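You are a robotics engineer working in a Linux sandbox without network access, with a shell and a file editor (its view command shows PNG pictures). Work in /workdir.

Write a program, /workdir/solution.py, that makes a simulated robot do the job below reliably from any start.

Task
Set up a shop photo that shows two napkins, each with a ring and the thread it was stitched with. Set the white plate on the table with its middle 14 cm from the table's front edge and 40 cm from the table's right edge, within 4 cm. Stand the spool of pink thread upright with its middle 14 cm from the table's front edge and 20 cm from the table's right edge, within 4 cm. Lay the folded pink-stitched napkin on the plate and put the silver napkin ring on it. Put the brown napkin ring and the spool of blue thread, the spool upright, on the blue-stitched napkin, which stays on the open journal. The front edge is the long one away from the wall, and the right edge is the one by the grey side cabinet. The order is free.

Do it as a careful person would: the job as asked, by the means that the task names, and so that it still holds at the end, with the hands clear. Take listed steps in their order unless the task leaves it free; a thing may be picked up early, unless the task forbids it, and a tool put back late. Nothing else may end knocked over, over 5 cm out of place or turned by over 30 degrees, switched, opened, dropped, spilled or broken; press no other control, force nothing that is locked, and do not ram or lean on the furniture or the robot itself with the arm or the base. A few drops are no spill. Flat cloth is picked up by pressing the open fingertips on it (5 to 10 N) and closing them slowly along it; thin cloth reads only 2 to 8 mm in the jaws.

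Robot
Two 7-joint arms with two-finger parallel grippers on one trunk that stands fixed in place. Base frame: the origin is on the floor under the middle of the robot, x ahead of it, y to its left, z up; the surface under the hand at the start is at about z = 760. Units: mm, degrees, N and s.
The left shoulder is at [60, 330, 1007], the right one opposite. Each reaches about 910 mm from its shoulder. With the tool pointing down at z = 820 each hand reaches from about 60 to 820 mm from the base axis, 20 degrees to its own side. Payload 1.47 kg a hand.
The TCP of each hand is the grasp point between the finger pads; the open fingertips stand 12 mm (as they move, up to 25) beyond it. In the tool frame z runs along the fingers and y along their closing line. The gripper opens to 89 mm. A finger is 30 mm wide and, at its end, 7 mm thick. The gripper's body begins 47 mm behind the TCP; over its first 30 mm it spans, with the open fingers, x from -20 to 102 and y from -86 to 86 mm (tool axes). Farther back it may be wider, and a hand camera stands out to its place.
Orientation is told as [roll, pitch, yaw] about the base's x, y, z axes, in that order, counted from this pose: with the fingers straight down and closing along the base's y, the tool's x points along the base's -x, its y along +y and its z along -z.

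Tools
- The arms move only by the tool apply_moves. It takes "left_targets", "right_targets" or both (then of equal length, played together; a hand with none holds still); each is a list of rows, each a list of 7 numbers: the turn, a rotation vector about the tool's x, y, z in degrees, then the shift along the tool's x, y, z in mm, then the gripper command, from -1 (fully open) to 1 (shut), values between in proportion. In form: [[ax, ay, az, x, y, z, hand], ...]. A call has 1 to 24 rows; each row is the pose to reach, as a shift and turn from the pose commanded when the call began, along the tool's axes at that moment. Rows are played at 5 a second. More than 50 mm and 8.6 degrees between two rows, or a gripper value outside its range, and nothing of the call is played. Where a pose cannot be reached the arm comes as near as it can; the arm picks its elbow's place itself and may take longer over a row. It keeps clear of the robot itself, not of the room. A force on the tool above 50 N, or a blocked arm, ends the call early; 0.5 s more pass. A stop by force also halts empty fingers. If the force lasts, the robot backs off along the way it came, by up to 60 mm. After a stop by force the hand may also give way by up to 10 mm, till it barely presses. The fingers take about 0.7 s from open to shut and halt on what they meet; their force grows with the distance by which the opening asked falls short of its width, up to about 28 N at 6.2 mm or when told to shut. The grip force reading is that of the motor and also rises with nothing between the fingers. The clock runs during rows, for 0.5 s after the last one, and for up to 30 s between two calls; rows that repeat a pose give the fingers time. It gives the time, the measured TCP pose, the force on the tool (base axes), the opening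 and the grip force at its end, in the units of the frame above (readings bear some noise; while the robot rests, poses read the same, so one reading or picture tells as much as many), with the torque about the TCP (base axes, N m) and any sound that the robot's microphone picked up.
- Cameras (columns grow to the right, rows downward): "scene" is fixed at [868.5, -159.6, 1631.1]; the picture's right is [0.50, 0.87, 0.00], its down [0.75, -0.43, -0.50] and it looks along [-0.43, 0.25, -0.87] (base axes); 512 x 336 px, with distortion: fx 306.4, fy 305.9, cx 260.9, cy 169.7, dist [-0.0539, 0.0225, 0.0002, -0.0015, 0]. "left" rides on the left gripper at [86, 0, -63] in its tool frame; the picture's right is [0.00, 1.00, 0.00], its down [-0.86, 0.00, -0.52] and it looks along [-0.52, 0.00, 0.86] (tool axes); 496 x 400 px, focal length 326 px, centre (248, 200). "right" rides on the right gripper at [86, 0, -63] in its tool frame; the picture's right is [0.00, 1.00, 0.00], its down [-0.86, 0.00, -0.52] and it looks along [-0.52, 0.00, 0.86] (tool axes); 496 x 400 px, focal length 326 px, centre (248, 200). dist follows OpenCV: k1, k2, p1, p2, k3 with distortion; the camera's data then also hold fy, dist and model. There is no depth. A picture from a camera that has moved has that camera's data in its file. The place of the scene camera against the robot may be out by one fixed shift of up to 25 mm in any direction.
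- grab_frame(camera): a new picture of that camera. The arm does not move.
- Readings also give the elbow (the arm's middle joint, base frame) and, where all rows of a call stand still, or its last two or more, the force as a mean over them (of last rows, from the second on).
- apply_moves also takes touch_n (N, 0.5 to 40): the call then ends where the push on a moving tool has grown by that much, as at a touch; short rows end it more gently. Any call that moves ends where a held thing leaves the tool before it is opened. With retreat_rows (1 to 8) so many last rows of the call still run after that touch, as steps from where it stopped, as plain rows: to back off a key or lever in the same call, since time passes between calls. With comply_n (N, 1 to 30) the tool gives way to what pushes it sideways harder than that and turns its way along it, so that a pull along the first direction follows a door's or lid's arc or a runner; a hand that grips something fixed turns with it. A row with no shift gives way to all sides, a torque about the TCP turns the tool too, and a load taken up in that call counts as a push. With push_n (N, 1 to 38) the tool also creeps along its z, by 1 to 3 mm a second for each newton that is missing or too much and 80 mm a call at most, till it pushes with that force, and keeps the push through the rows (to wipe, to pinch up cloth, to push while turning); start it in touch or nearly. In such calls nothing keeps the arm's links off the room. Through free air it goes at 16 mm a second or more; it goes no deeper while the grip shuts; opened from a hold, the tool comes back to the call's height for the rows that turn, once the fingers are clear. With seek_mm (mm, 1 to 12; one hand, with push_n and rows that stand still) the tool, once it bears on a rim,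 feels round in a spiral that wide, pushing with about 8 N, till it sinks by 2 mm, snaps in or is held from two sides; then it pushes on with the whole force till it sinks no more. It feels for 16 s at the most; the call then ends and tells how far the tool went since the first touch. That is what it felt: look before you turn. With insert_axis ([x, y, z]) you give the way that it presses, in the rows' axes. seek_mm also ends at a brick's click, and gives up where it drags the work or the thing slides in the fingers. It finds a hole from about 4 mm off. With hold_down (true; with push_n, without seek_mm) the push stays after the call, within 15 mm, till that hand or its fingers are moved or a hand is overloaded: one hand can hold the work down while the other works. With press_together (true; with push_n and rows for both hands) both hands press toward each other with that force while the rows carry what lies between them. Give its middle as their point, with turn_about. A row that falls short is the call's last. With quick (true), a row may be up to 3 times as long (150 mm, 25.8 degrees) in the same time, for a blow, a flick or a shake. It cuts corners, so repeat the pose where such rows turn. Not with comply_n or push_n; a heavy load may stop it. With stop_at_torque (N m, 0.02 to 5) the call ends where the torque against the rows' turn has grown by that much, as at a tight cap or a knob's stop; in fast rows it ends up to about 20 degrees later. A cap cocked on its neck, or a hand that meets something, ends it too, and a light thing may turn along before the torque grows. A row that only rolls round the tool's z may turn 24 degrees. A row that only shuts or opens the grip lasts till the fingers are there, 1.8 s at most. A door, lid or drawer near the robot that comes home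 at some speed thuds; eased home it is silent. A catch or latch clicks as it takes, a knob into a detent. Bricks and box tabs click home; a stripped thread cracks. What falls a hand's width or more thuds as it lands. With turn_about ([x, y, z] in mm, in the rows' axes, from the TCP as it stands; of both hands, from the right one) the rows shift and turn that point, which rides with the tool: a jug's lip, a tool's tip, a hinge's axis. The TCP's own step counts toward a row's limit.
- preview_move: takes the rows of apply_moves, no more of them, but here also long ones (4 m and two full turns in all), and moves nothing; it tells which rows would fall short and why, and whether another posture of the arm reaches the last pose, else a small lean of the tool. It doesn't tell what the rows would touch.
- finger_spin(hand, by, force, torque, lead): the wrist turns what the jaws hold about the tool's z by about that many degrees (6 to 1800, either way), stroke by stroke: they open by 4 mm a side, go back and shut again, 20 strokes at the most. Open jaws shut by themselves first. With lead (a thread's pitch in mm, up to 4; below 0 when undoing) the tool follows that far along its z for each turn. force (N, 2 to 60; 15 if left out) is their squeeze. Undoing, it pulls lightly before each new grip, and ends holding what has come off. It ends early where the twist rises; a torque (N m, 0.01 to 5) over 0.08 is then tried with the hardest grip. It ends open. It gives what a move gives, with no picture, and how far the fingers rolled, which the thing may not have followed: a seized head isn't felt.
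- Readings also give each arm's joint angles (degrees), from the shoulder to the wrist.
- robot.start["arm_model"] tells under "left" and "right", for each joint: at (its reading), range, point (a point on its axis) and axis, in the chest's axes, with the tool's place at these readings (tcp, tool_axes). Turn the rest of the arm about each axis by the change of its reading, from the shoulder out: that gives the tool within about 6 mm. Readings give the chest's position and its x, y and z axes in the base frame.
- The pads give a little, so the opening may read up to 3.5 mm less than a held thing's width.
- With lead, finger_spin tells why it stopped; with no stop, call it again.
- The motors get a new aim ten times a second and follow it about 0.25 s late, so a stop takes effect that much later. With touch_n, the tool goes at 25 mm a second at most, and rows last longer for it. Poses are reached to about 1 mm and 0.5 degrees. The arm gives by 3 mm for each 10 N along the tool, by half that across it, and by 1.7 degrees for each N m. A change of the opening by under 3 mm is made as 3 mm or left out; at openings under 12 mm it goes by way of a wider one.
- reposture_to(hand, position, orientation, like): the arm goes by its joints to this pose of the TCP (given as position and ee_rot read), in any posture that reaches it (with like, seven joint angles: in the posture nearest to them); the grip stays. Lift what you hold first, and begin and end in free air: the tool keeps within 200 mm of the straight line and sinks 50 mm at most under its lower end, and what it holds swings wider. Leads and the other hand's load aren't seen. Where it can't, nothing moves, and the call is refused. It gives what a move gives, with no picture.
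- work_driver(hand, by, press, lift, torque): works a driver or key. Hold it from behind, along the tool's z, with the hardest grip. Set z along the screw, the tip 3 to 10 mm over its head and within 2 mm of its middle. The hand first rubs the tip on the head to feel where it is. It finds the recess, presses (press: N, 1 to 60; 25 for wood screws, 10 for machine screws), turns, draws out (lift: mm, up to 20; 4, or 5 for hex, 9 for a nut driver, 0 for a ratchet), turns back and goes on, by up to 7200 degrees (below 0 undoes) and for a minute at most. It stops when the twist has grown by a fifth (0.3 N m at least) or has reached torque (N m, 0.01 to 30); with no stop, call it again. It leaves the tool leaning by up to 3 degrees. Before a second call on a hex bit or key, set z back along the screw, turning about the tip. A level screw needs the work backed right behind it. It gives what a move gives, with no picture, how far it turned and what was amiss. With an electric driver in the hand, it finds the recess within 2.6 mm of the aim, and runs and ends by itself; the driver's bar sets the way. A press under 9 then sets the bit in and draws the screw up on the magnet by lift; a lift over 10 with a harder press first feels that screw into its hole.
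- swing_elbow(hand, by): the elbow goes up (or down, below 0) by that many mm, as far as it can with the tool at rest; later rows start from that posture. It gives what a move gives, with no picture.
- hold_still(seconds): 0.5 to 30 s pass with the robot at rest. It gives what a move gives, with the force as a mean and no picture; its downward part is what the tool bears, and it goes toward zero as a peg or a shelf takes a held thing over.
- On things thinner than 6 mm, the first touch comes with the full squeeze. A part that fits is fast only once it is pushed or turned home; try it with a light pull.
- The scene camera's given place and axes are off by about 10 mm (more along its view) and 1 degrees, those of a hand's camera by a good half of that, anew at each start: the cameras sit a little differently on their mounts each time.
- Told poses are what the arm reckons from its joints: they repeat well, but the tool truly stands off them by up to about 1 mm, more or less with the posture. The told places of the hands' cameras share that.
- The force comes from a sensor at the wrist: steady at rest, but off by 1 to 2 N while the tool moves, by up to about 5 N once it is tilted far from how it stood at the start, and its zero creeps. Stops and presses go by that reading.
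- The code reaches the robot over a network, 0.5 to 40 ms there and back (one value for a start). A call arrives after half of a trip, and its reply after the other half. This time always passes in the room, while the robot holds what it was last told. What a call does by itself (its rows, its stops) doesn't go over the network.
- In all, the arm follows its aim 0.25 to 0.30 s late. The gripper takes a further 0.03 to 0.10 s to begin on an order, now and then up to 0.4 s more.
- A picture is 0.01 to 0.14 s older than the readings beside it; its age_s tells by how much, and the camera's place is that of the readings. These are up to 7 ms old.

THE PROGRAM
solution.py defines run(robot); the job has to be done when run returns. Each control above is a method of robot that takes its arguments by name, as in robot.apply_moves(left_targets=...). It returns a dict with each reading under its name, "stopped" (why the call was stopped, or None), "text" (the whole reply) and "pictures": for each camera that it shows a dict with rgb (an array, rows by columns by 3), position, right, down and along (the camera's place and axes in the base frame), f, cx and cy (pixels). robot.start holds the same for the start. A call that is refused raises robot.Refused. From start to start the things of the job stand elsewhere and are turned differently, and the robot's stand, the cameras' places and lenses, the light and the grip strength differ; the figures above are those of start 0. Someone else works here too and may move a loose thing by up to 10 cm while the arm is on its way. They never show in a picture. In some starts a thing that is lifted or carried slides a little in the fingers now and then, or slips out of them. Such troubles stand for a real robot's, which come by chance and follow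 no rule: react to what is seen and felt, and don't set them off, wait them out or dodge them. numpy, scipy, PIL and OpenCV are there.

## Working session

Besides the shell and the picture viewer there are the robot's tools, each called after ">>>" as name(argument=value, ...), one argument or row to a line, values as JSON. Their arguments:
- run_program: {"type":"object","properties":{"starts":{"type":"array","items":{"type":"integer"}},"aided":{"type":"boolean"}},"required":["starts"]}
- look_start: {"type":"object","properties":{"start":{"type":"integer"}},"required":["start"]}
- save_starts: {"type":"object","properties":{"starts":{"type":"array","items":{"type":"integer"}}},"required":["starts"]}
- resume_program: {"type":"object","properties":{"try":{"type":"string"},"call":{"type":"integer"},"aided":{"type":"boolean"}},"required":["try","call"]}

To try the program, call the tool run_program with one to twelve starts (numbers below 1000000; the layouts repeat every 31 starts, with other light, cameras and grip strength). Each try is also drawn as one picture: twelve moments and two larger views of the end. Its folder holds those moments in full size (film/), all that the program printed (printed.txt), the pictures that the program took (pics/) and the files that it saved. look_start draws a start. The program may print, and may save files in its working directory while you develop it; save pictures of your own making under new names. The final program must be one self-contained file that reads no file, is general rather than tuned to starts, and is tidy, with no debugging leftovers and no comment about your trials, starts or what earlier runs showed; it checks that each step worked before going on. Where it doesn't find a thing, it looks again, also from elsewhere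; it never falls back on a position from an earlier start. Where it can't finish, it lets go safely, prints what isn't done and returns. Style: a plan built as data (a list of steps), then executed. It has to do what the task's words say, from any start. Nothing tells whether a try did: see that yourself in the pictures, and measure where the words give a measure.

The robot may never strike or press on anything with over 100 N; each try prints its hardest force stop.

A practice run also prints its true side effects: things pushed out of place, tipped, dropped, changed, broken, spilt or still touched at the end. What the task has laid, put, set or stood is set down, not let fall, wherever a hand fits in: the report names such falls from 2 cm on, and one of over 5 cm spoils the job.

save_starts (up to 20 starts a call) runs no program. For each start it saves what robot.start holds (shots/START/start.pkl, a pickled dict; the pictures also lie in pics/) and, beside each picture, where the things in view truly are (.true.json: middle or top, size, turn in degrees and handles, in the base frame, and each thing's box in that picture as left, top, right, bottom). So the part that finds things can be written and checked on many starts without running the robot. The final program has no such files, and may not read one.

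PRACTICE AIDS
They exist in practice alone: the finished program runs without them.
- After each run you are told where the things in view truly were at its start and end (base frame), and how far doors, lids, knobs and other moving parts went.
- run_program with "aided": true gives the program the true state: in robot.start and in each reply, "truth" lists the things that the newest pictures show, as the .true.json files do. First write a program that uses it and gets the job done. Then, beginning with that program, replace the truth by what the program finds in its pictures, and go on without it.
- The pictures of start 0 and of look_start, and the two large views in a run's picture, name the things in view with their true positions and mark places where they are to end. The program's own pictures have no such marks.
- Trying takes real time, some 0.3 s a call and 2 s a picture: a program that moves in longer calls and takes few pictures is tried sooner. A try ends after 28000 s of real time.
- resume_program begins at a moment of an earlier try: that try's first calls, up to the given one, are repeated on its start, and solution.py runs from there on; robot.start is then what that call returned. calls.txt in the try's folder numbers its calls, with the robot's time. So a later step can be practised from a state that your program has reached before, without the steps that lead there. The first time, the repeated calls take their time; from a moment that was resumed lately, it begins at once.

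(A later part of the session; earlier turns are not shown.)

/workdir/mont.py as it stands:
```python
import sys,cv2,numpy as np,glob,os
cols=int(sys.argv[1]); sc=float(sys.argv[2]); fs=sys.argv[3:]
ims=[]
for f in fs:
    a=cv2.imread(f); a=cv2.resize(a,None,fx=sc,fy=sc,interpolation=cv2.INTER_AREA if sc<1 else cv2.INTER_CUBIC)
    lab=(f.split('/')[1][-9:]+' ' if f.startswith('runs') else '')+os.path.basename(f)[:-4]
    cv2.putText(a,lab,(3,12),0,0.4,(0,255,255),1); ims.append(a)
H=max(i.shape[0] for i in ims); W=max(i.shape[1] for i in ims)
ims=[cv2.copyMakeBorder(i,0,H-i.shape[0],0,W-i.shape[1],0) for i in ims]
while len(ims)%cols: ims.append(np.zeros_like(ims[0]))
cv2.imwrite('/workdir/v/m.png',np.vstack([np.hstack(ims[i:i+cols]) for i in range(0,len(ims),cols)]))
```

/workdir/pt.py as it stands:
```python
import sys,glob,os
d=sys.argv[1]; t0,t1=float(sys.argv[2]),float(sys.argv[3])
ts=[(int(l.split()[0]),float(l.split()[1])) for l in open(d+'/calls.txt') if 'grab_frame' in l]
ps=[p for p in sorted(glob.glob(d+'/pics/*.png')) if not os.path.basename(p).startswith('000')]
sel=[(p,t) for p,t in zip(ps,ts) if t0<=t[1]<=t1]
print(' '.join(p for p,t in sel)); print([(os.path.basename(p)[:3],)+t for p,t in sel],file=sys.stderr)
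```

>>> run_program(
  starts=[331,332,333,334,336,337,339,340,48211,770403],
)

```text
start 331: the program ran to its end; ended at 379 s after 258 calls; force stops 0; side effects: none; picture: runs/044_start331/film.png
truly, at the start (base frame, mm): white plate middle [356.0, 74.0, 768.0], turned -93.0 degrees; table front strip top [395.0, 580.0, 760.0], turned -90.0 degrees; thread spool middle [568.0, -173.0, 783.0], turned 92.0 degrees; thread spool middle [789.0, -147.0, 783.0], turned 131.0 degrees; blue stitched napkin middle [816.0, 93.0, 785.0], its own corners [[900.0, 68.0, 783.0], [898.0, 74.0, 785.0], [894.0, 71.0, 786.0], [895.0, 69.0, 786.0]], 27% lying open; napkin ring middle [523.0, -104.0, 775.0], turned -1.0 degrees; pink stitched napkin middle [395.0, 460.0, 762.0], its own corners [[308.0, 460.0, 761.0], [311.0, 455.0, 762.0], [313.0, 458.0, 763.0], [312.0, 461.0, 763.0]], 27% lying open; napkin ring middle [306.0, -131.0, 774.0], turned 53.0 degrees; left clip lever middle [612.0, 398.0, 788.0], turned to -1.4 degrees (shut -29.0, open 20.0); right clip lever middle [614.0, 20.0, 788.0], turned to -1.3 degrees (shut -29.0, open 20.0); binder clip middle [599.0, 406.0, 780.0], turned -123.0 degrees; binder clip middle [602.0, 11.0, 780.0], turned -52.0 degrees; napkin box lid middle [750.0, 343.0, 808.0], turned to -0.0 degrees (shut 0.0, open 150.0); red stitched napkin middle [754.0, 345.0, 786.0], its own corners [[680.0, 389.0, 786.0], [680.0, 386.0, 786.0], [684.0, 387.0, 788.0], [684.0, 390.0, 788.0]], 27% lying open; clear napkin box middle [754.0, 344.0, 795.0], turned -76.0 degrees; journal cover middle [770.0, 325.0, 776.0], turned to -0.0 degrees (shut 180.0, open 0.0)
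truly, at the end (base frame, mm): white plate middle [401.0, 202.0, 768.0], turned -94.0 degrees; table front strip top [395.0, 580.0, 760.0], turned -90.0 degrees; thread spool middle [404.0, 4.0, 781.0], turned 118.0 degrees; thread spool middle [804.0, 59.0, 807.0], turned 144.0 degrees; blue stitched napkin middle [816.0, 93.0, 785.0], its own corners [[900.0, 68.0, 783.0], [898.0, 74.0, 785.0], [894.0, 71.0, 786.0], [895.0, 69.0, 786.0]], 27% lying open; napkin ring middle [821.0, 121.0, 799.0], turned 27.0 degrees; pink stitched napkin middle [401.0, 204.0, 768.0], its own corners [[319.0, 204.0, 774.0], [321.0, 200.0, 774.0], [324.0, 204.0, 774.0], [320.0, 205.0, 776.0]], 26% lying open; napkin ring middle [401.0, 203.0, 782.0], turned 94.0 degrees
truly, parts that move: left clip lever turns from -29 (shut) to 20 (open) degrees: -1.4 at the start, -1.4 to -1.4 on the way, -1.4 at the end; right clip lever turns from -29 (shut) to 20 (open) degrees: -1.3 at the start, -1.3 to -1.3 on the way, -1.3 at the end; napkin box lid turns from 0 (shut) to 150 (open) degrees: -0 at the start, -0 to -0 on the way, -0 at the end; journal cover turns from 180 (shut) to 0 (open) degrees: -0 at the start, -0 to -0 on the way, -0 at the end; basket handle turns from 0 (shut) to 180 (open) degrees: -0 at the start, -0 to -0 on the way, -0 at the end; pull-out board slides from 0 (shut) to 115 (open) mm: 114.5 at the start, 114.5 to 114.5 on the way, 114.5 at the end
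Everything is in its place.

start 332: the program ran to its end; ended at 378 s after 260 calls; force stops 0; side effects: none; picture: runs/044_start332/film.png
truly, at the start (base frame, mm): white plate middle [483.0, 62.0, 768.0], turned -171.0 degrees; table front strip top [445.0, 580.0, 760.0], turned -90.0 degrees; thread spool middle [626.0, -137.0, 783.0], turned 23.0 degrees; thread spool middle [718.0, -143.0, 783.0], turned 91.0 degrees; blue stitched napkin middle [866.0, 93.0, 785.0], its own corners [[950.0, 68.0, 783.0], [948.0, 74.0, 785.0], [944.0, 71.0, 786.0], [945.0, 69.0, 786.0]], 27% lying open; napkin ring middle [535.0, -132.0, 774.0], turned -97.0 degrees; pink stitched napkin middle [445.0, 460.0, 762.0], its own corners [[358.0, 460.0, 761.0], [361.0, 455.0, 762.0], [363.0, 458.0, 763.0], [362.0, 461.0, 763.0]], 27% lying open; napkin ring middle [349.0, -146.0, 774.0], turned -137.0 degrees; left clip lever middle [662.0, 398.0, 788.0], turned to -1.4 degrees (shut -29.0, open 20.0); binder clip middle [649.0, 406.0, 780.0], turned -123.0 degrees; right clip lever middle [664.0, 20.0, 788.0], turned to -1.3 degrees (shut -29.0, open 20.0); binder clip middle [652.0, 11.0, 780.0], turned -52.0 degrees
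truly, at the end (base frame, mm): white plate middle [451.0, 201.0, 768.0], turned -169.0 degrees; table front strip top [445.0, 580.0, 760.0], turned -90.0 degrees; thread spool middle [453.0, 0.0, 781.0], turned 44.0 degrees; thread spool middle [855.0, 61.0, 807.0], turned 109.0 degrees; blue stitched napkin middle [866.0, 93.0, 785.0], its own corners [[950.0, 68.0, 783.0], [948.0, 74.0, 785.0], [944.0, 71.0, 786.0], [945.0, 69.0, 786.0]], 27% lying open; napkin ring middle [871.0, 121.0, 799.0], turned -66.0 degrees; pink stitched napkin middle [447.0, 201.0, 768.0], its own corners [[366.0, 201.0, 774.0], [368.0, 195.0, 775.0], [370.0, 200.0, 775.0], [366.0, 202.0, 777.0]], 26% lying open; napkin ring middle [447.0, 201.0, 782.0], turned -96.0 degrees
truly, parts that move: left clip lever turns from -29 (shut) to 20 (open) degrees: -1.4 at the start, -1.4 to -1.4 on the way, -1.4 at the end; right clip lever turns from -29 (shut) to 20 (open) degrees: -1.3 at the start, -1.3 to -1.3 on the way, -1.3 at the end; napkin box lid turns from 0 (shut) to 150 (open) degrees: -0 at the start, -0 to -0 on the way, -0 at the end; journal cover turns from 180 (shut) to 0 (open) degrees: -0 at the start, -0 to -0 on the way, -0 at the end; basket handle turns from 0 (shut) to 180 (open) degrees: -0 at the start, -0 to -0 on the way, -0 at the end
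Everything is in its place.

start 333: the program ran to its end; ended at 586 s after 383 calls; force stops 0; side effects: none; picture: runs/044_start333/film.png
truly, at the start (base frame, mm): white plate middle [300.0, 109.0, 768.0], turned 11.0 degrees; table front strip top [345.0, 580.0, 760.0], turned -90.0 degrees; thread spool middle [553.0, -168.0, 783.0], turned -18.0 degrees; thread spool middle [769.0, -166.0, 783.0], turned -53.0 degrees; blue stitched napkin middle [766.0, 93.0, 785.0], its own corners [[850.0, 68.0, 783.0], [848.0, 74.0, 785.0], [844.0, 71.0, 786.0], [845.0, 69.0, 786.0]], 27% lying open; napkin ring middle [312.0, -141.0, 774.0], turned -115.0 degrees; pink stitched napkin middle [345.0, 460.0, 762.0], its own corners [[258.0, 460.0, 761.0], [261.0, 455.0, 762.0], [263.0, 458.0, 763.0], [262.0, 461.0, 763.0]], 27% lying open; napkin ring middle [442.0, -52.0, 774.0], turned -20.0 degrees; napkin box lid middle [700.0, 343.0, 808.0], turned to -0.0 degrees (shut 0.0, open 150.0); art journal middle [719.0, 116.0, 775.0], turned -90.0 degrees; right clip lever middle [564.0, 20.0, 788.0], turned to -1.3 degrees (shut -29.0, open 20.0); clear napkin box middle [704.0, 344.0, 795.0], turned -76.0 degrees; red stitched napkin middle [704.0, 345.0, 786.0], its own corners [[630.0, 389.0, 786.0], [630.0, 386.0, 786.0], [634.0, 387.0, 788.0], [634.0, 390.0, 788.0]], 27% lying open; left clip lever middle [562.0, 398.0, 788.0], turned to -1.4 degrees (shut -29.0, open 20.0); journal cover middle [720.0, 325.0, 776.0], turned to -0.0 degrees (shut 180.0, open 0.0); binder clip middle [552.0, 11.0, 780.0], turned -52.0 degrees
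truly, at the end (base frame, mm): white plate middle [351.0, 202.0, 768.0], turned 11.0 degrees; table front strip top [345.0, 580.0, 760.0], turned -90.0 degrees; thread spool middle [355.0, 3.0, 781.0], turned 12.0 degrees; thread spool middle [754.0, 61.0, 807.0], turned 113.0 degrees; blue stitched napkin middle [766.0, 93.0, 785.0], its own corners [[850.0, 68.0, 783.0], [848.0, 74.0, 785.0], [844.0, 71.0, 786.0], [845.0, 69.0, 786.0]], 27% lying open; napkin ring middle [771.0, 121.0, 799.0], turned -68.0 degrees; pink stitched napkin middle [349.0, 202.0, 768.0], its own corners [[267.0, 202.0, 774.0], [269.0, 197.0, 775.0], [271.0, 202.0, 775.0], [267.0, 204.0, 777.0]], 26% lying open; napkin ring middle [349.0, 201.0, 782.0], turned 0.0 degrees; left clip lever middle [562.0, 398.0, 788.0], turned to -1.4 degrees (shut -29.0, open 20.0)
truly, parts that move: napkin box lid turns from 0 (shut) to 150 (open) degrees: -0 at the start, -0 to -0 on the way, -0 at the end; right clip lever turns from -29 (shut) to 20 (open) degrees: -1.3 at the start, -1.3 to -1.3 on the way, -1.3 at the end; left clip lever turns from -29 (shut) to 20 (open) degrees: -1.4 at the start, -1.4 to -1.4 on the way, -1.4 at the end; journal cover turns from 180 (shut) to 0 (open) degrees: -0 at the start, -0 to -0 on the way, -0 at the end; basket handle turns from 0 (shut) to 180 (open) degrees: -0 at the start, -0 to -0 on the way, -0 at the end
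Setback with the blue spool: the right hand was stopped in row 13 (right hand): the held thing left the tool
Setback with the blue spool: the right hand was stopped in row 8 (right hand): the held thing left the tool
Everything is in its place.

start 334: the program ran to its end; ended at 385 s after 257 calls; force stops 0; side effects: none; picture: runs/044_start334/film.png
truly, at the start (base frame, mm): white plate middle [294.0, 124.0, 768.0], turned -176.0 degrees; table front strip top [345.0, 580.0, 760.0], turned -90.0 degrees; thread spool middle [517.0, -128.0, 783.0], turned 50.0 degrees; thread spool middle [564.0, -137.0, 783.0], turned -5.0 degrees; blue stitched napkin middle [766.0, 93.0, 785.0], its own corners [[850.0, 68.0, 783.0], [848.0, 74.0, 785.0], [844.0, 71.0, 786.0], [845.0, 69.0, 786.0]], 27% lying open; napkin ring middle [248.0, -71.0, 774.0], turned 101.0 degrees; pink stitched napkin middle [345.0, 460.0, 762.0], its own corners [[258.0, 460.0, 761.0], [261.0, 455.0, 762.0], [263.0, 458.0, 763.0], [262.0, 461.0, 763.0]], 27% lying open; napkin ring middle [382.0, -62.0, 774.0], turned 113.0 degrees; right clip lever middle [564.0, 20.0, 788.0], turned to -1.3 degrees (shut -29.0, open 20.0); binder clip middle [552.0, 11.0, 780.0], turned -52.0 degrees; left clip lever middle [562.0, 398.0, 788.0], turned to -1.4 degrees (shut -29.0, open 20.0); binder clip middle [549.0, 406.0, 780.0], turned -123.0 degrees; napkin box lid middle [700.0, 343.0, 808.0], turned to -0.0 degrees (shut 0.0, open 150.0); art journal middle [719.0, 116.0, 775.0], turned -90.0 degrees; clear napkin box middle [704.0, 344.0, 795.0], turned -76.0 degrees; red stitched napkin middle [704.0, 345.0, 786.0], its own corners [[630.0, 389.0, 786.0], [630.0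, 386.0, 786.0], [634.0, 387.0, 788.0], [634.0, 390.0, 788.0]], 27% lying open
truly, at the end (base frame, mm): white plate middle [350.0, 202.0, 768.0], turned -174.0 degrees; table front strip top [345.0, 580.0, 760.0], turned -90.0 degrees; thread spool middle [353.0, 2.0, 781.0], turned 91.0 degrees; thread spool middle [755.0, 61.0, 807.0], turned 18.0 degrees; blue stitched napkin middle [766.0, 93.0, 785.0], its own corners [[850.0, 68.0, 783.0], [848.0, 74.0, 785.0], [844.0, 71.0, 786.0], [845.0, 69.0, 786.0]], 27% lying open; napkin ring middle [770.0, 122.0, 799.0], turned 149.0 degrees; pink stitched napkin middle [351.0, 205.0, 769.0], its own corners [[270.0, 203.0, 773.0], [272.0, 198.0, 773.0], [273.0, 202.0, 774.0], [268.0, 204.0, 775.0]], 26% lying open; napkin ring middle [348.0, 207.0, 782.0], turned 142.0 degrees; left clip lever middle [562.0, 398.0, 788.0], turned to -1.4 degrees (shut -29.0, open 20.0); binder clip middle [549.0, 406.0, 780.0], turned -123.0 degrees
truly, parts that move: right clip lever turns from -29 (shut) to 20 (open) degrees: -1.3 at the start, -1.3 to -1.3 on the way, -1.3 at the end; left clip lever turns from -29 (shut) to 20 (open) degrees: -1.4 at the start, -1.4 to -1.4 on the way, -1.4 at the end; napkin box lid turns from 0 (shut) to 150 (open) degrees: -0 at the start, -0 to -0 on the way, -0 at the end; journal cover turns from 180 (shut) to 0 (open) degrees: -0 at the start, -0 to -0 on the way, -0 at the end; basket handle turns from 0 (shut) to 180 (open) degrees: -0 at the start, -0 to -0 on the way, -0 at the end
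Everything is in its place.

start 336: the program ran to its end; ended at 388 s after 262 calls; force stops 0; side effects: none; picture: runs/044_start336/film.png
truly, at the start (base frame, mm): white plate middle [467.0, 130.0, 768.0], turned -117.0 degrees; thread spool middle [609.0, -98.0, 783.0], turned 90.0 degrees; thread spool middle [685.0, -104.0, 783.0], turned 10.0 degrees; blue stitched napkin middle [866.0, 143.0, 785.0], its own corners [[950.0, 118.0, 783.0], [948.0, 124.0, 785.0], [944.0, 121.0, 786.0], [945.0, 119.0, 786.0]], 27% lying open; napkin ring middle [548.0, -86.0, 774.0], turned 35.0 degrees; pink stitched napkin middle [445.0, 510.0, 762.0], its own corners [[358.0, 510.0, 761.0], [361.0, 505.0, 762.0], [363.0, 508.0, 763.0], [362.0, 511.0, 763.0]], 27% lying open; napkin ring middle [439.0, -79.0, 774.0], turned 109.0 degrees; right clip lever middle [664.0, 70.0, 788.0], turned to -1.3 degrees (shut -29.0, open 20.0); binder clip middle [652.0, 61.0, 780.0], turned -52.0 degrees; left clip lever middle [662.0, 448.0, 788.0], turned to -1.4 degrees (shut -29.0, open 20.0); binder clip middle [649.0, 456.0, 780.0], turned -123.0 degrees
truly, at the end (base frame, mm): white plate middle [453.0, 252.0, 768.0], turned -119.0 degrees; thread spool middle [453.0, 54.0, 781.0], turned 111.0 degrees; thread spool middle [854.0, 108.0, 807.0], turned 30.0 degrees; blue stitched napkin middle [866.0, 143.0, 785.0], its own corners [[950.0, 118.0, 783.0], [948.0, 124.0, 785.0], [944.0, 121.0, 786.0], [945.0, 119.0, 786.0]], 27% lying open; napkin ring middle [871.0, 171.0, 799.0], turned 64.0 degrees; pink stitched napkin middle [455.0, 252.0, 768.0], its own corners [[374.0, 252.0, 773.0], [375.0, 247.0, 773.0], [376.0, 252.0, 774.0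], [373.0, 253.0, 775.0]], 26% lying open; napkin ring middle [453.0, 252.0, 782.0], turned 145.0 degrees
truly, parts that move: right clip lever turns from -29 (shut) to 20 (open) degrees: -1.3 at the start, -1.3 to -1.3 on the way, -1.3 at the end; left clip lever turns from -29 (shut) to 20 (open) degrees: -1.4 at the start, -1.4 to -1.4 on the way, -1.4 at the end; napkin box lid turns from 0 (shut) to 150 (open) degrees: -0 at the start, -0 to -0 on the way, -0 at the end; journal cover turns from 180 (shut) to 0 (open) degrees: -0 at the start, -0 to -0 on the way, -0 at the end; basket handle turns from 0 (shut) to 180 (open) degrees: -0 at the start, -0 to -0 on the way, -0 at the end
Everything is in its place.

start 337: the program ran to its end; ended at 385 s after 259 calls; force stops 0; side effects: none; picture: runs/044_start337/film.png
truly, at the start (base frame, mm): white plate middle [365.0, 63.0, 768.0], turned -95.0 degrees; table front strip top [395.0, 580.0, 760.0], turned -90.0 degrees; thread spool middle [618.0, -125.0, 783.0], turned -123.0 degrees; thread spool middle [769.0, -141.0, 783.0], turned 174.0 degrees; blue stitched napkin middle [816.0, 93.0, 785.0], its own corners [[900.0, 68.0, 783.0], [898.0, 74.0, 785.0], [894.0, 71.0, 786.0], [895.0, 69.0, 786.0]], 27% lying open; napkin ring middle [498.0, -121.0, 774.0], turned -25.0 degrees; pink stitched napkin middle [395.0, 460.0, 762.0], its own corners [[308.0, 460.0, 761.0], [311.0, 455.0, 762.0], [313.0, 458.0, 763.0], [312.0, 461.0, 763.0]], 27% lying open; napkin ring middle [305.0, -126.0, 774.0], turned 15.0 degrees; right clip lever middle [614.0, 20.0, 788.0], turned to -1.3 degrees (shut -29.0, open 20.0); binder clip middle [602.0, 11.0, 780.0], turned -52.0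 degrees; left clip lever middle [612.0, 398.0, 788.0], turned to -1.4 degrees (shut -29.0, open 20.0); binder clip middle [599.0, 406.0, 780.0], turned -123.0 degrees; napkin box lid middle [750.0, 343.0, 808.0], turned to -0.0 degrees (shut 0.0, open 150.0); art journal middle [769.0, 116.0, 775.0], turned -90.0 degrees
truly, at the end (base frame, mm): white plate middle [404.0, 204.0, 768.0], turned -96.0 degrees; table front strip top [395.0, 580.0, 760.0], turned -90.0 degrees; thread spool middle [403.0, 2.0, 781.0], turned -98.0 degrees; thread spool middle [804.0, 61.0, 807.0], turned -174.0 degrees; blue stitched napkin middle [816.0, 93.0, 785.0], its own corners [[900.0, 68.0, 783.0], [898.0, 74.0, 785.0], [894.0, 71.0, 786.0], [895.0, 69.0, 786.0]], 27% lying open; napkin ring middle [820.0, 124.0, 799.0], turned 4.0 degrees; pink stitched napkin middle [394.0, 204.0, 769.0], its own corners [[313.0, 199.0, 778.0], [315.0, 194.0, 778.0], [317.0, 200.0, 778.0], [313.0, 202.0, 780.0]], 26% lying open; napkin ring middle [395.0, 206.0, 782.0], turned 54.0 degrees
truly, parts that move: right clip lever turns from -29 (shut) to 20 (open) degrees: -1.3 at the start, -1.3 to -1.3 on the way, -1.3 at the end; left clip lever turns from -29 (shut) to 20 (open) degrees: -1.4 at the start, -1.4 to -1.4 on the way, -1.4 at the end; napkin box lid turns from 0 (shut) to 150 (open) degrees: -0 at the start, -0 to -0 on the way, -0 at the end; journal cover turns from 180 (shut) to 0 (open) degrees: -0 at the start, -0 to -0 on the way, -0 at the end; basket handle turns from 0 (shut) to 180 (open) degrees: -0 at the start, -0 to -0 on the way, -0 at the end
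Everything is in its place.

start 339: the program ran to its end; ended at 394 s after 271 calls; force stops 0; side effects: none; picture: runs/044_start339/film.png
truly, at the start (base frame, mm): white plate middle [378.0, 135.0, 768.0], turned 173.0 degrees; table front strip top [345.0, 630.0, 760.0], turned -90.0 degrees; thread spool middle [532.0, -115.0, 783.0], turned 133.0 degrees; thread spool middle [622.0, -111.0, 783.0], turned 144.0 degrees; blue stitched napkin middle [766.0, 143.0, 785.0], its own corners [[850.0, 118.0, 783.0], [848.0, 124.0, 785.0], [844.0, 121.0, 786.0], [845.0, 119.0, 786.0]], 27% lying open; napkin ring middle [454.0, -62.0, 774.0], turned 178.0 degrees; pink stitched napkin middle [345.0, 510.0, 762.0], its own corners [[258.0, 510.0, 761.0], [261.0, 505.0, 762.0], [263.0, 508.0, 763.0], [262.0, 511.0, 763.0]], 27% lying open; napkin ring middle [360.0, -62.0, 774.0], turned -6.0 degrees; right clip lever middle [564.0, 70.0, 788.0], turned to -1.3 degrees (shut -29.0, open 20.0); binder clip middle [552.0, 61.0, 780.0], turned -52.0 degrees; left clip lever middle [562.0, 448.0, 788.0], turned to -1.4 degrees (shut -29.0, open 20.0); binder clip middle [549.0, 456.0, 780.0], turned -123.0 degrees; art journal middle [719.0, 166.0, 775.0], turned -90.0 degrees; napkin box lid middle [700.0, 393.0, 808.0], turned to -0.0 degrees (shut 0.0, open 150.0); stained plastic board middle [727.0, 129.0, 767.0], turned -90.0 degrees; clear napkin box middle [704.0, 394.0, 795.0], turned -76.0 degrees
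truly, at the end (base frame, mm): white plate middle [351.0, 252.0, 768.0], turned 171.0 degrees; table front strip top [345.0, 630.0, 760.0], turned -90.0 degrees; thread spool middle [352.0, 52.0, 781.0], turned 162.0 degrees; thread spool middle [754.0, 108.0, 807.0], turned 165.0 degrees; blue stitched napkin middle [766.0, 143.0, 785.0], its own corners [[850.0, 119.0, 783.0], [848.0, 124.0, 785.0], [844.0, 121.0, 786.0], [845.0, 119.0, 786.0]], 27% lying open; napkin ring middle [770.0, 172.0, 799.0], turned -149.0 degrees; pink stitched napkin middle [351.0, 255.0, 768.0], its own corners [[271.0, 254.0, 773.0], [271.0, 250.0, 774.0], [276.0, 253.0, 774.0], [272.0, 255.0, 781.0]], 26% lying open; napkin ring middle [349.0, 255.0, 782.0], turned 30.0 degrees; left clip lever middle [562.0, 448.0, 788.0], turned to -1.4 degrees (shut -29.0, open 20.0); binder clip middle [549.0, 456.0, 780.0], turned -123.0 degrees
truly, parts that move: right clip lever turns from -29 (shut) to 20 (open) degrees: -1.3 at the start, -1.3 to -1.3 on the way, -1.3 at the end; left clip lever turns from -29 (shut) to 20 (open) degrees: -1.4 at the start, -1.4 to -1.4 on the way, -1.4 at the end; napkin box lid turns from 0 (shut) to 150 (open) degrees: -0 at the start, -0 to -0 on the way, -0 at the end; journal cover turns from 180 (shut) to 0 (open) degrees: -0 at the start, -0 to -0 on the way, -0 at the end; basket handle turns from 0 (shut) to 180 (open) degrees: -0 at the start, -0 to -0 on the way, -0 at the end
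Setback with the white plate: the white plate is not seen where it was
Everything is in its place.

start 340: the program ran to its end; ended at 385 s after 258 calls; force stops 0; side effects: none; picture: runs/044_start340/film.png
truly, at the start (base frame, mm): white plate middle [381.0, 105.0, 768.0], turned -81.0 degrees; table front strip top [395.0, 580.0, 760.0], turned -90.0 degrees; thread spool middle [719.0, -136.0, 783.0], turned -2.0 degrees; thread spool middle [810.0, -143.0, 783.0], turned -4.0 degrees; blue stitched napkin middle [816.0, 93.0, 785.0], its own corners [[900.0, 68.0, 783.0], [898.0, 74.0, 785.0], [894.0, 71.0, 786.0], [895.0, 69.0, 786.0]], 27% lying open; napkin ring middle [452.0, -128.0, 774.0], turned 104.0 degrees; pink stitched napkin middle [395.0, 460.0, 762.0], its own corners [[308.0, 460.0, 761.0], [311.0, 455.0, 762.0], [313.0, 458.0, 763.0], [312.0, 461.0, 763.0]], 27% lying open; napkin ring middle [365.0, -85.0, 774.0], turned 108.0 degrees; right clip lever middle [614.0, 20.0, 788.0], turned to -1.3 degrees (shut -29.0, open 20.0); binder clip middle [602.0, 11.0, 780.0], turned -52.0 degrees; left clip lever middle [612.0, 398.0, 788.0], turned to -1.4 degrees (shut -29.0, open 20.0); binder clip middle [599.0, 406.0, 780.0], turned -123.0 degrees; napkin box lid middle [750.0, 343.0, 808.0], turned to -0.0 degrees (shut 0.0, open 150.0); art journal middle [769.0, 116.0, 775.0], turned -90.0 degrees
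truly, at the end (base frame, mm): white plate middle [399.0, 202.0, 768.0], turned -80.0 degrees; table front strip top [395.0, 580.0, 760.0], turned -90.0 degrees; thread spool middle [400.0, 2.0, 781.0], turned 26.0 degrees; thread spool middle [806.0, 59.0, 807.0], turned 25.0 degrees; blue stitched napkin middle [816.0, 93.0, 785.0], its own corners [[900.0, 68.0, 783.0], [898.0, 74.0, 785.0], [894.0, 71.0, 786.0], [895.0, 69.0, 786.0]], 27% lying open; napkin ring middle [822.0, 120.0, 799.0], turned 141.0 degrees; pink stitched napkin middle [400.0, 202.0, 769.0], its own corners [[318.0, 199.0, 773.0], [321.0, 194.0, 773.0], [322.0, 201.0, 774.0], [318.0, 201.0, 775.0]], 26% lying open; napkin ring middle [400.0, 202.0, 782.0], turned 142.0 degrees
truly, parts that move: right clip lever turns from -29 (shut) to 20 (open) degrees: -1.3 at the start, -1.3 to -1.3 on the way, -1.3 at the end; left clip lever turns from -29 (shut) to 20 (open) degrees: -1.4 at the start, -1.4 to -1.4 on the way, -1.4 at the end; napkin box lid turns from 0 (shut) to 150 (open) degrees: -0 at the start, -0 to -0 on the way, -0 at the end; journal cover turns from 180 (shut) to 0 (open) degrees: -0 at the start, -0 to -0 on the way, -0 at the end; basket handle turns from 0 (shut) to 180 (open) degrees: -0 at the start, -0 to -0 on the way, -0 at the end
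Everything is in its place.

start 48211: the program ran to its end; ended at 365 s after 253 calls; force stops 0; side effects: none; picture: runs/044_start48211/film.png
truly, at the start (base frame, mm): white plate middle [484.0, 52.0, 768.0], turned 176.0 degrees; table front strip top [445.0, 530.0, 760.0], turned -90.0 degrees; thread spool middle [605.0, -176.0, 783.0], turned -106.0 degrees; thread spool middle [666.0, -186.0, 783.0], turned -142.0 degrees; blue stitched napkin middle [866.0, 43.0, 785.0], its own corners [[950.0, 18.0, 783.0], [948.0, 24.0, 785.0], [944.0, 21.0, 786.0], [945.0, 19.0, 786.0]], 27% lying open; napkin ring middle [338.0, -110.0, 774.0], turned 95.0 degrees; pink stitched napkin middle [445.0, 410.0, 762.0], its own corners [[358.0, 410.0, 761.0], [361.0, 405.0, 762.0], [363.0, 408.0, 763.0], [362.0, 411.0, 763.0]], 27% lying open; napkin ring middle [338.0, -44.0, 774.0], turned 89.0 degrees; right clip lever middle [664.0, -30.0, 788.0], turned to -1.3 degrees (shut -29.0, open 20.0); binder clip middle [652.0, -39.0, 780.0], turned -52.0 degrees; left clip lever middle [662.0, 348.0, 788.0], turned to -1.4 degrees (shut -29.0, open 20.0); binder clip middle [649.0, 356.0, 780.0], turned -123.0 degrees
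truly, at the end (base frame, mm): white plate middle [451.0, 154.0, 768.0], turned 176.0 degrees; table front strip top [445.0, 530.0, 760.0], turned -90.0 degrees; thread spool middle [453.0, -46.0, 781.0], turned -83.0 degrees; thread spool middle [855.0, 7.0, 807.0], turned -121.0 degrees; blue stitched napkin middle [866.0, 43.0, 785.0], its own corners [[950.0, 18.0, 783.0], [948.0, 24.0, 785.0], [944.0, 21.0, 786.0], [945.0, 19.0, 786.0]], 27% lying open; napkin ring middle [870.0, 71.0, 799.0], turned 170.0 degrees; pink stitched napkin middle [448.0, 155.0, 768.0], its own corners [[367.0, 152.0, 774.0], [368.0, 147.0, 775.0], [370.0, 152.0, 775.0], [366.0, 153.0, 777.0]], 26% lying open; napkin ring middle [449.0, 155.0, 782.0], turned 117.0 degrees
truly, parts that move: right clip lever turns from -29 (shut) to 20 (open) degrees: -1.3 at the start, -1.3 to -1.3 on the way, -1.3 at the end; left clip lever turns from -29 (shut) to 20 (open) degrees: -1.4 at the start, -1.4 to -1.4 on the way, -1.4 at the end; napkin box lid turns from 0 (shut) to 150 (open) degrees: -0 at the start, -0 to -0 on the way, -0 at the end; journal cover turns from 180 (shut) to 0 (open) degrees: -0 at the start, -0 to -0 on the way, -0 at the end; basket handle turns from 0 (shut) to 180 (open) degrees: -0 at the start, -0 to -0 on the way, -0 at the end
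Everything is in its place.

start 770403: the program ran to its end; ended at 374 s after 257 calls; force stops 0; side effects: none; picture: runs/044_start770403/film.png
truly, at the start (base frame, mm): white plate middle [483.0, 62.0, 768.0], turned -171.0 degrees; table front strip top [445.0, 580.0, 760.0], turned -90.0 degrees; thread spool middle [626.0, -137.0, 783.0], turned 23.0 degrees; thread spool middle [718.0, -143.0, 783.0], turned 91.0 degrees; blue stitched napkin middle [866.0, 93.0, 785.0], its own corners [[950.0, 68.0, 783.0], [948.0, 74.0, 785.0], [944.0, 71.0, 786.0], [945.0, 69.0, 786.0]], 27% lying open; napkin ring middle [535.0, -132.0, 774.0], turned -97.0 degrees; pink stitched napkin middle [445.0, 460.0, 762.0], its own corners [[358.0, 460.0, 761.0], [361.0, 455.0, 762.0], [363.0, 458.0, 763.0], [362.0, 461.0, 763.0]], 27% lying open; napkin ring middle [349.0, -146.0, 774.0], turned -137.0 degrees; right clip lever middle [664.0, 20.0, 788.0], turned to -1.3 degrees (shut -29.0, open 20.0); binder clip middle [652.0, 11.0, 780.0], turned -52.0 degrees; left clip lever middle [662.0, 398.0, 788.0], turned to -1.4 degrees (shut -29.0, open 20.0); binder clip middle [649.0, 406.0, 780.0], turned -123.0 degrees
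truly, at the end (base frame, mm): white plate middle [453.0, 202.0, 768.0], turned -169.0 degrees; table front strip top [445.0, 580.0, 760.0], turned -90.0 degrees; thread spool middle [453.0, 3.0, 781.0], turned 44.0 degrees; thread spool middle [855.0, 59.0, 807.0], turned 107.0 degrees; blue stitched napkin middle [866.0, 93.0, 785.0], its own corners [[950.0, 68.0, 783.0], [948.0, 74.0, 785.0], [944.0, 71.0, 786.0], [945.0, 69.0, 786.0]], 27% lying open; napkin ring middle [873.0, 120.0, 799.0], turned -67.0 degrees; pink stitched napkin middle [454.0, 201.0, 769.0], its own corners [[375.0, 197.0, 772.0], [375.0, 193.0, 773.0], [376.0, 198.0, 774.0], [372.0, 199.0, 775.0]], 26% lying open; napkin ring middle [455.0, 200.0, 782.0], turned -95.0 degrees
truly, parts that move: right clip lever turns from -29 (shut) to 20 (open) degrees: -1.3 at the start, -1.3 to -1.3 on the way, -1.3 at the end; left clip lever turns from -29 (shut) to 20 (open) degrees: -1.4 at the start, -1.4 to -1.4 on the way, -1.4 at the end; napkin box lid turns from 0 (shut) to 150 (open) degrees: -0 at the start, -0 to -0 on the way, -0 at the end; journal cover turns from 180 (shut) to 0 (open) degrees: -0 at the start, -0 to -0 on the way, -0 at the end; basket handle turns from 0 (shut) to 180 (open) degrees: -0 at the start, -0 to -0 on the way, -0 at the end
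Everything is in its place.
```

```bash
cd /workdir && python3 mont.py 6 0.45 $(python3 pt.py runs/044_start333 305 555 2>/dev/null) && cp v/m.png v/m333.png; python3 mont.py 4 0.66 runs/044_start*/film/11_* runs/043_start*/film/11_*; cmp solution.py runs/044_start333/solution.py && echo same; grep -nE "open\(|truth|imwrite|pickle|time\.sleep" solution.py
```

```text
same
```

View /workdir/v/m.png

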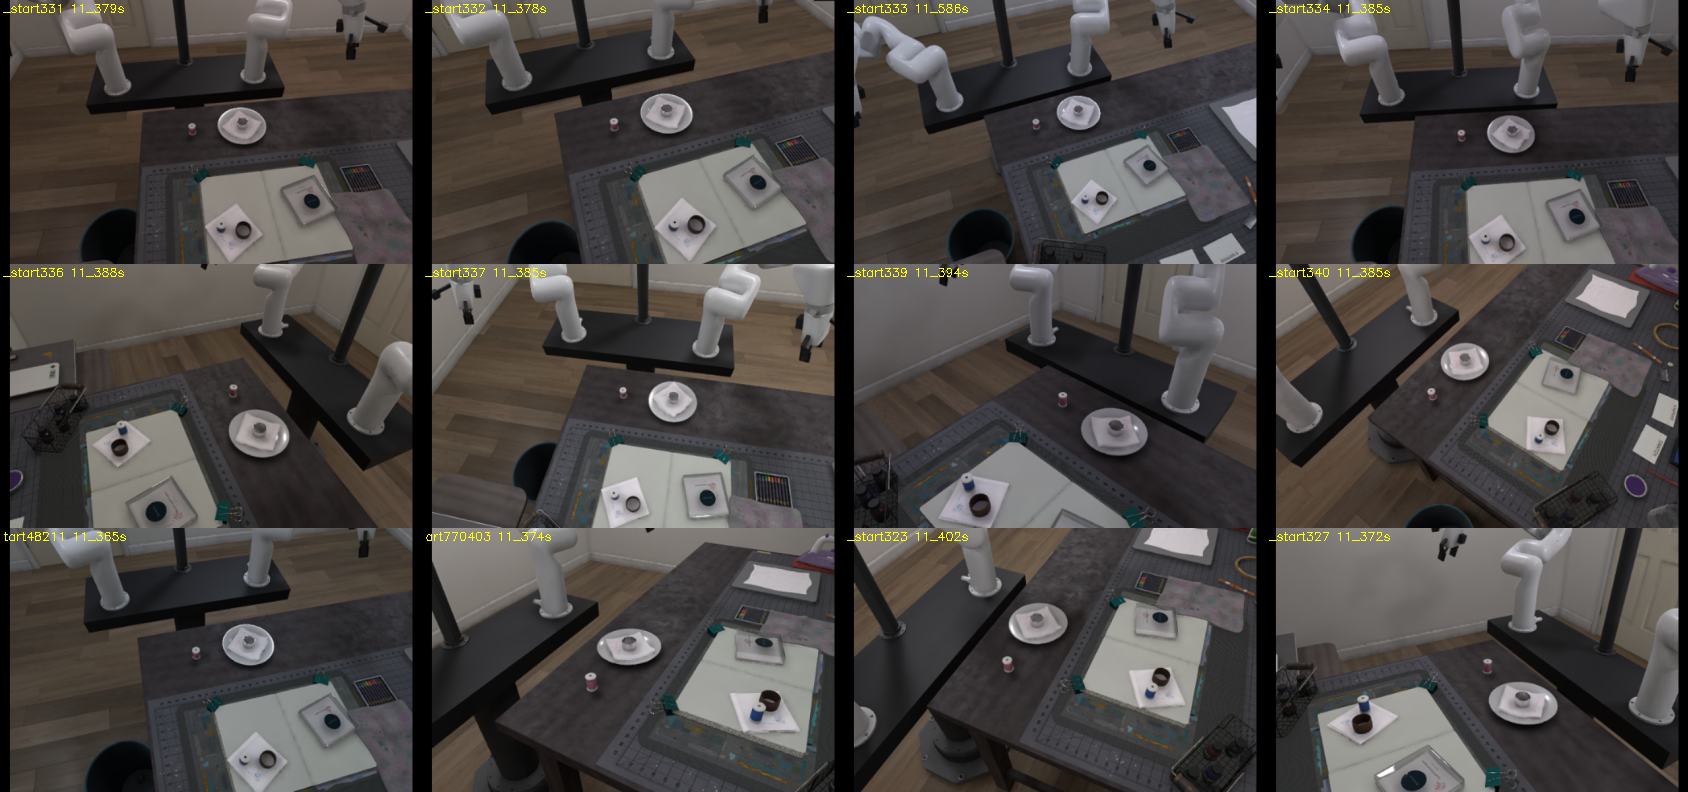

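View /workdir/v/m333.png

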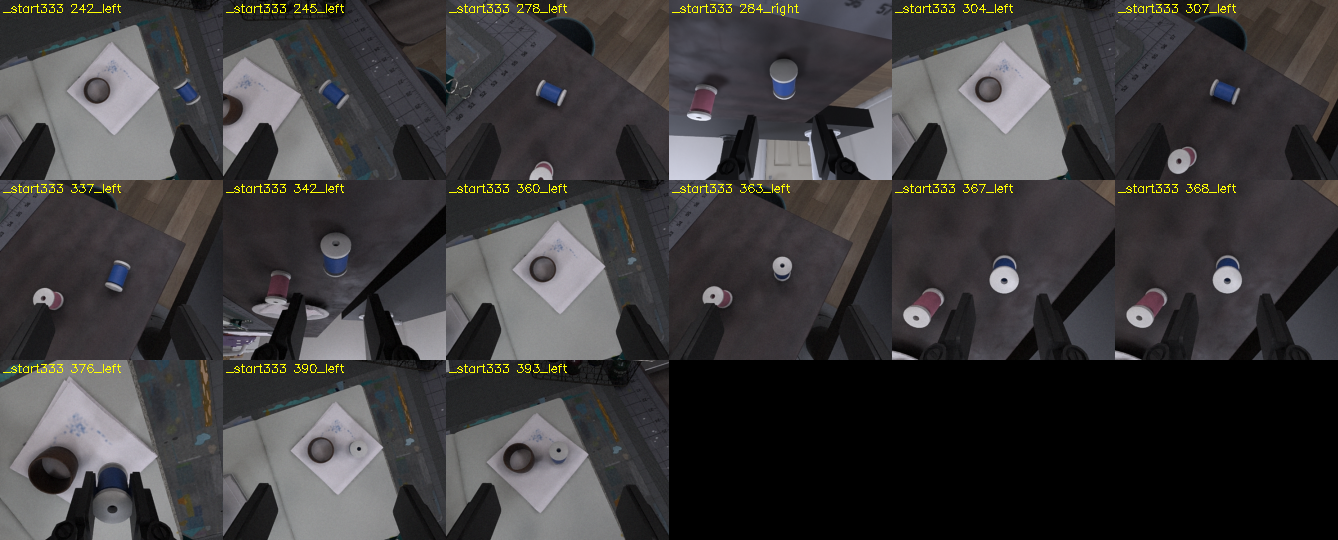

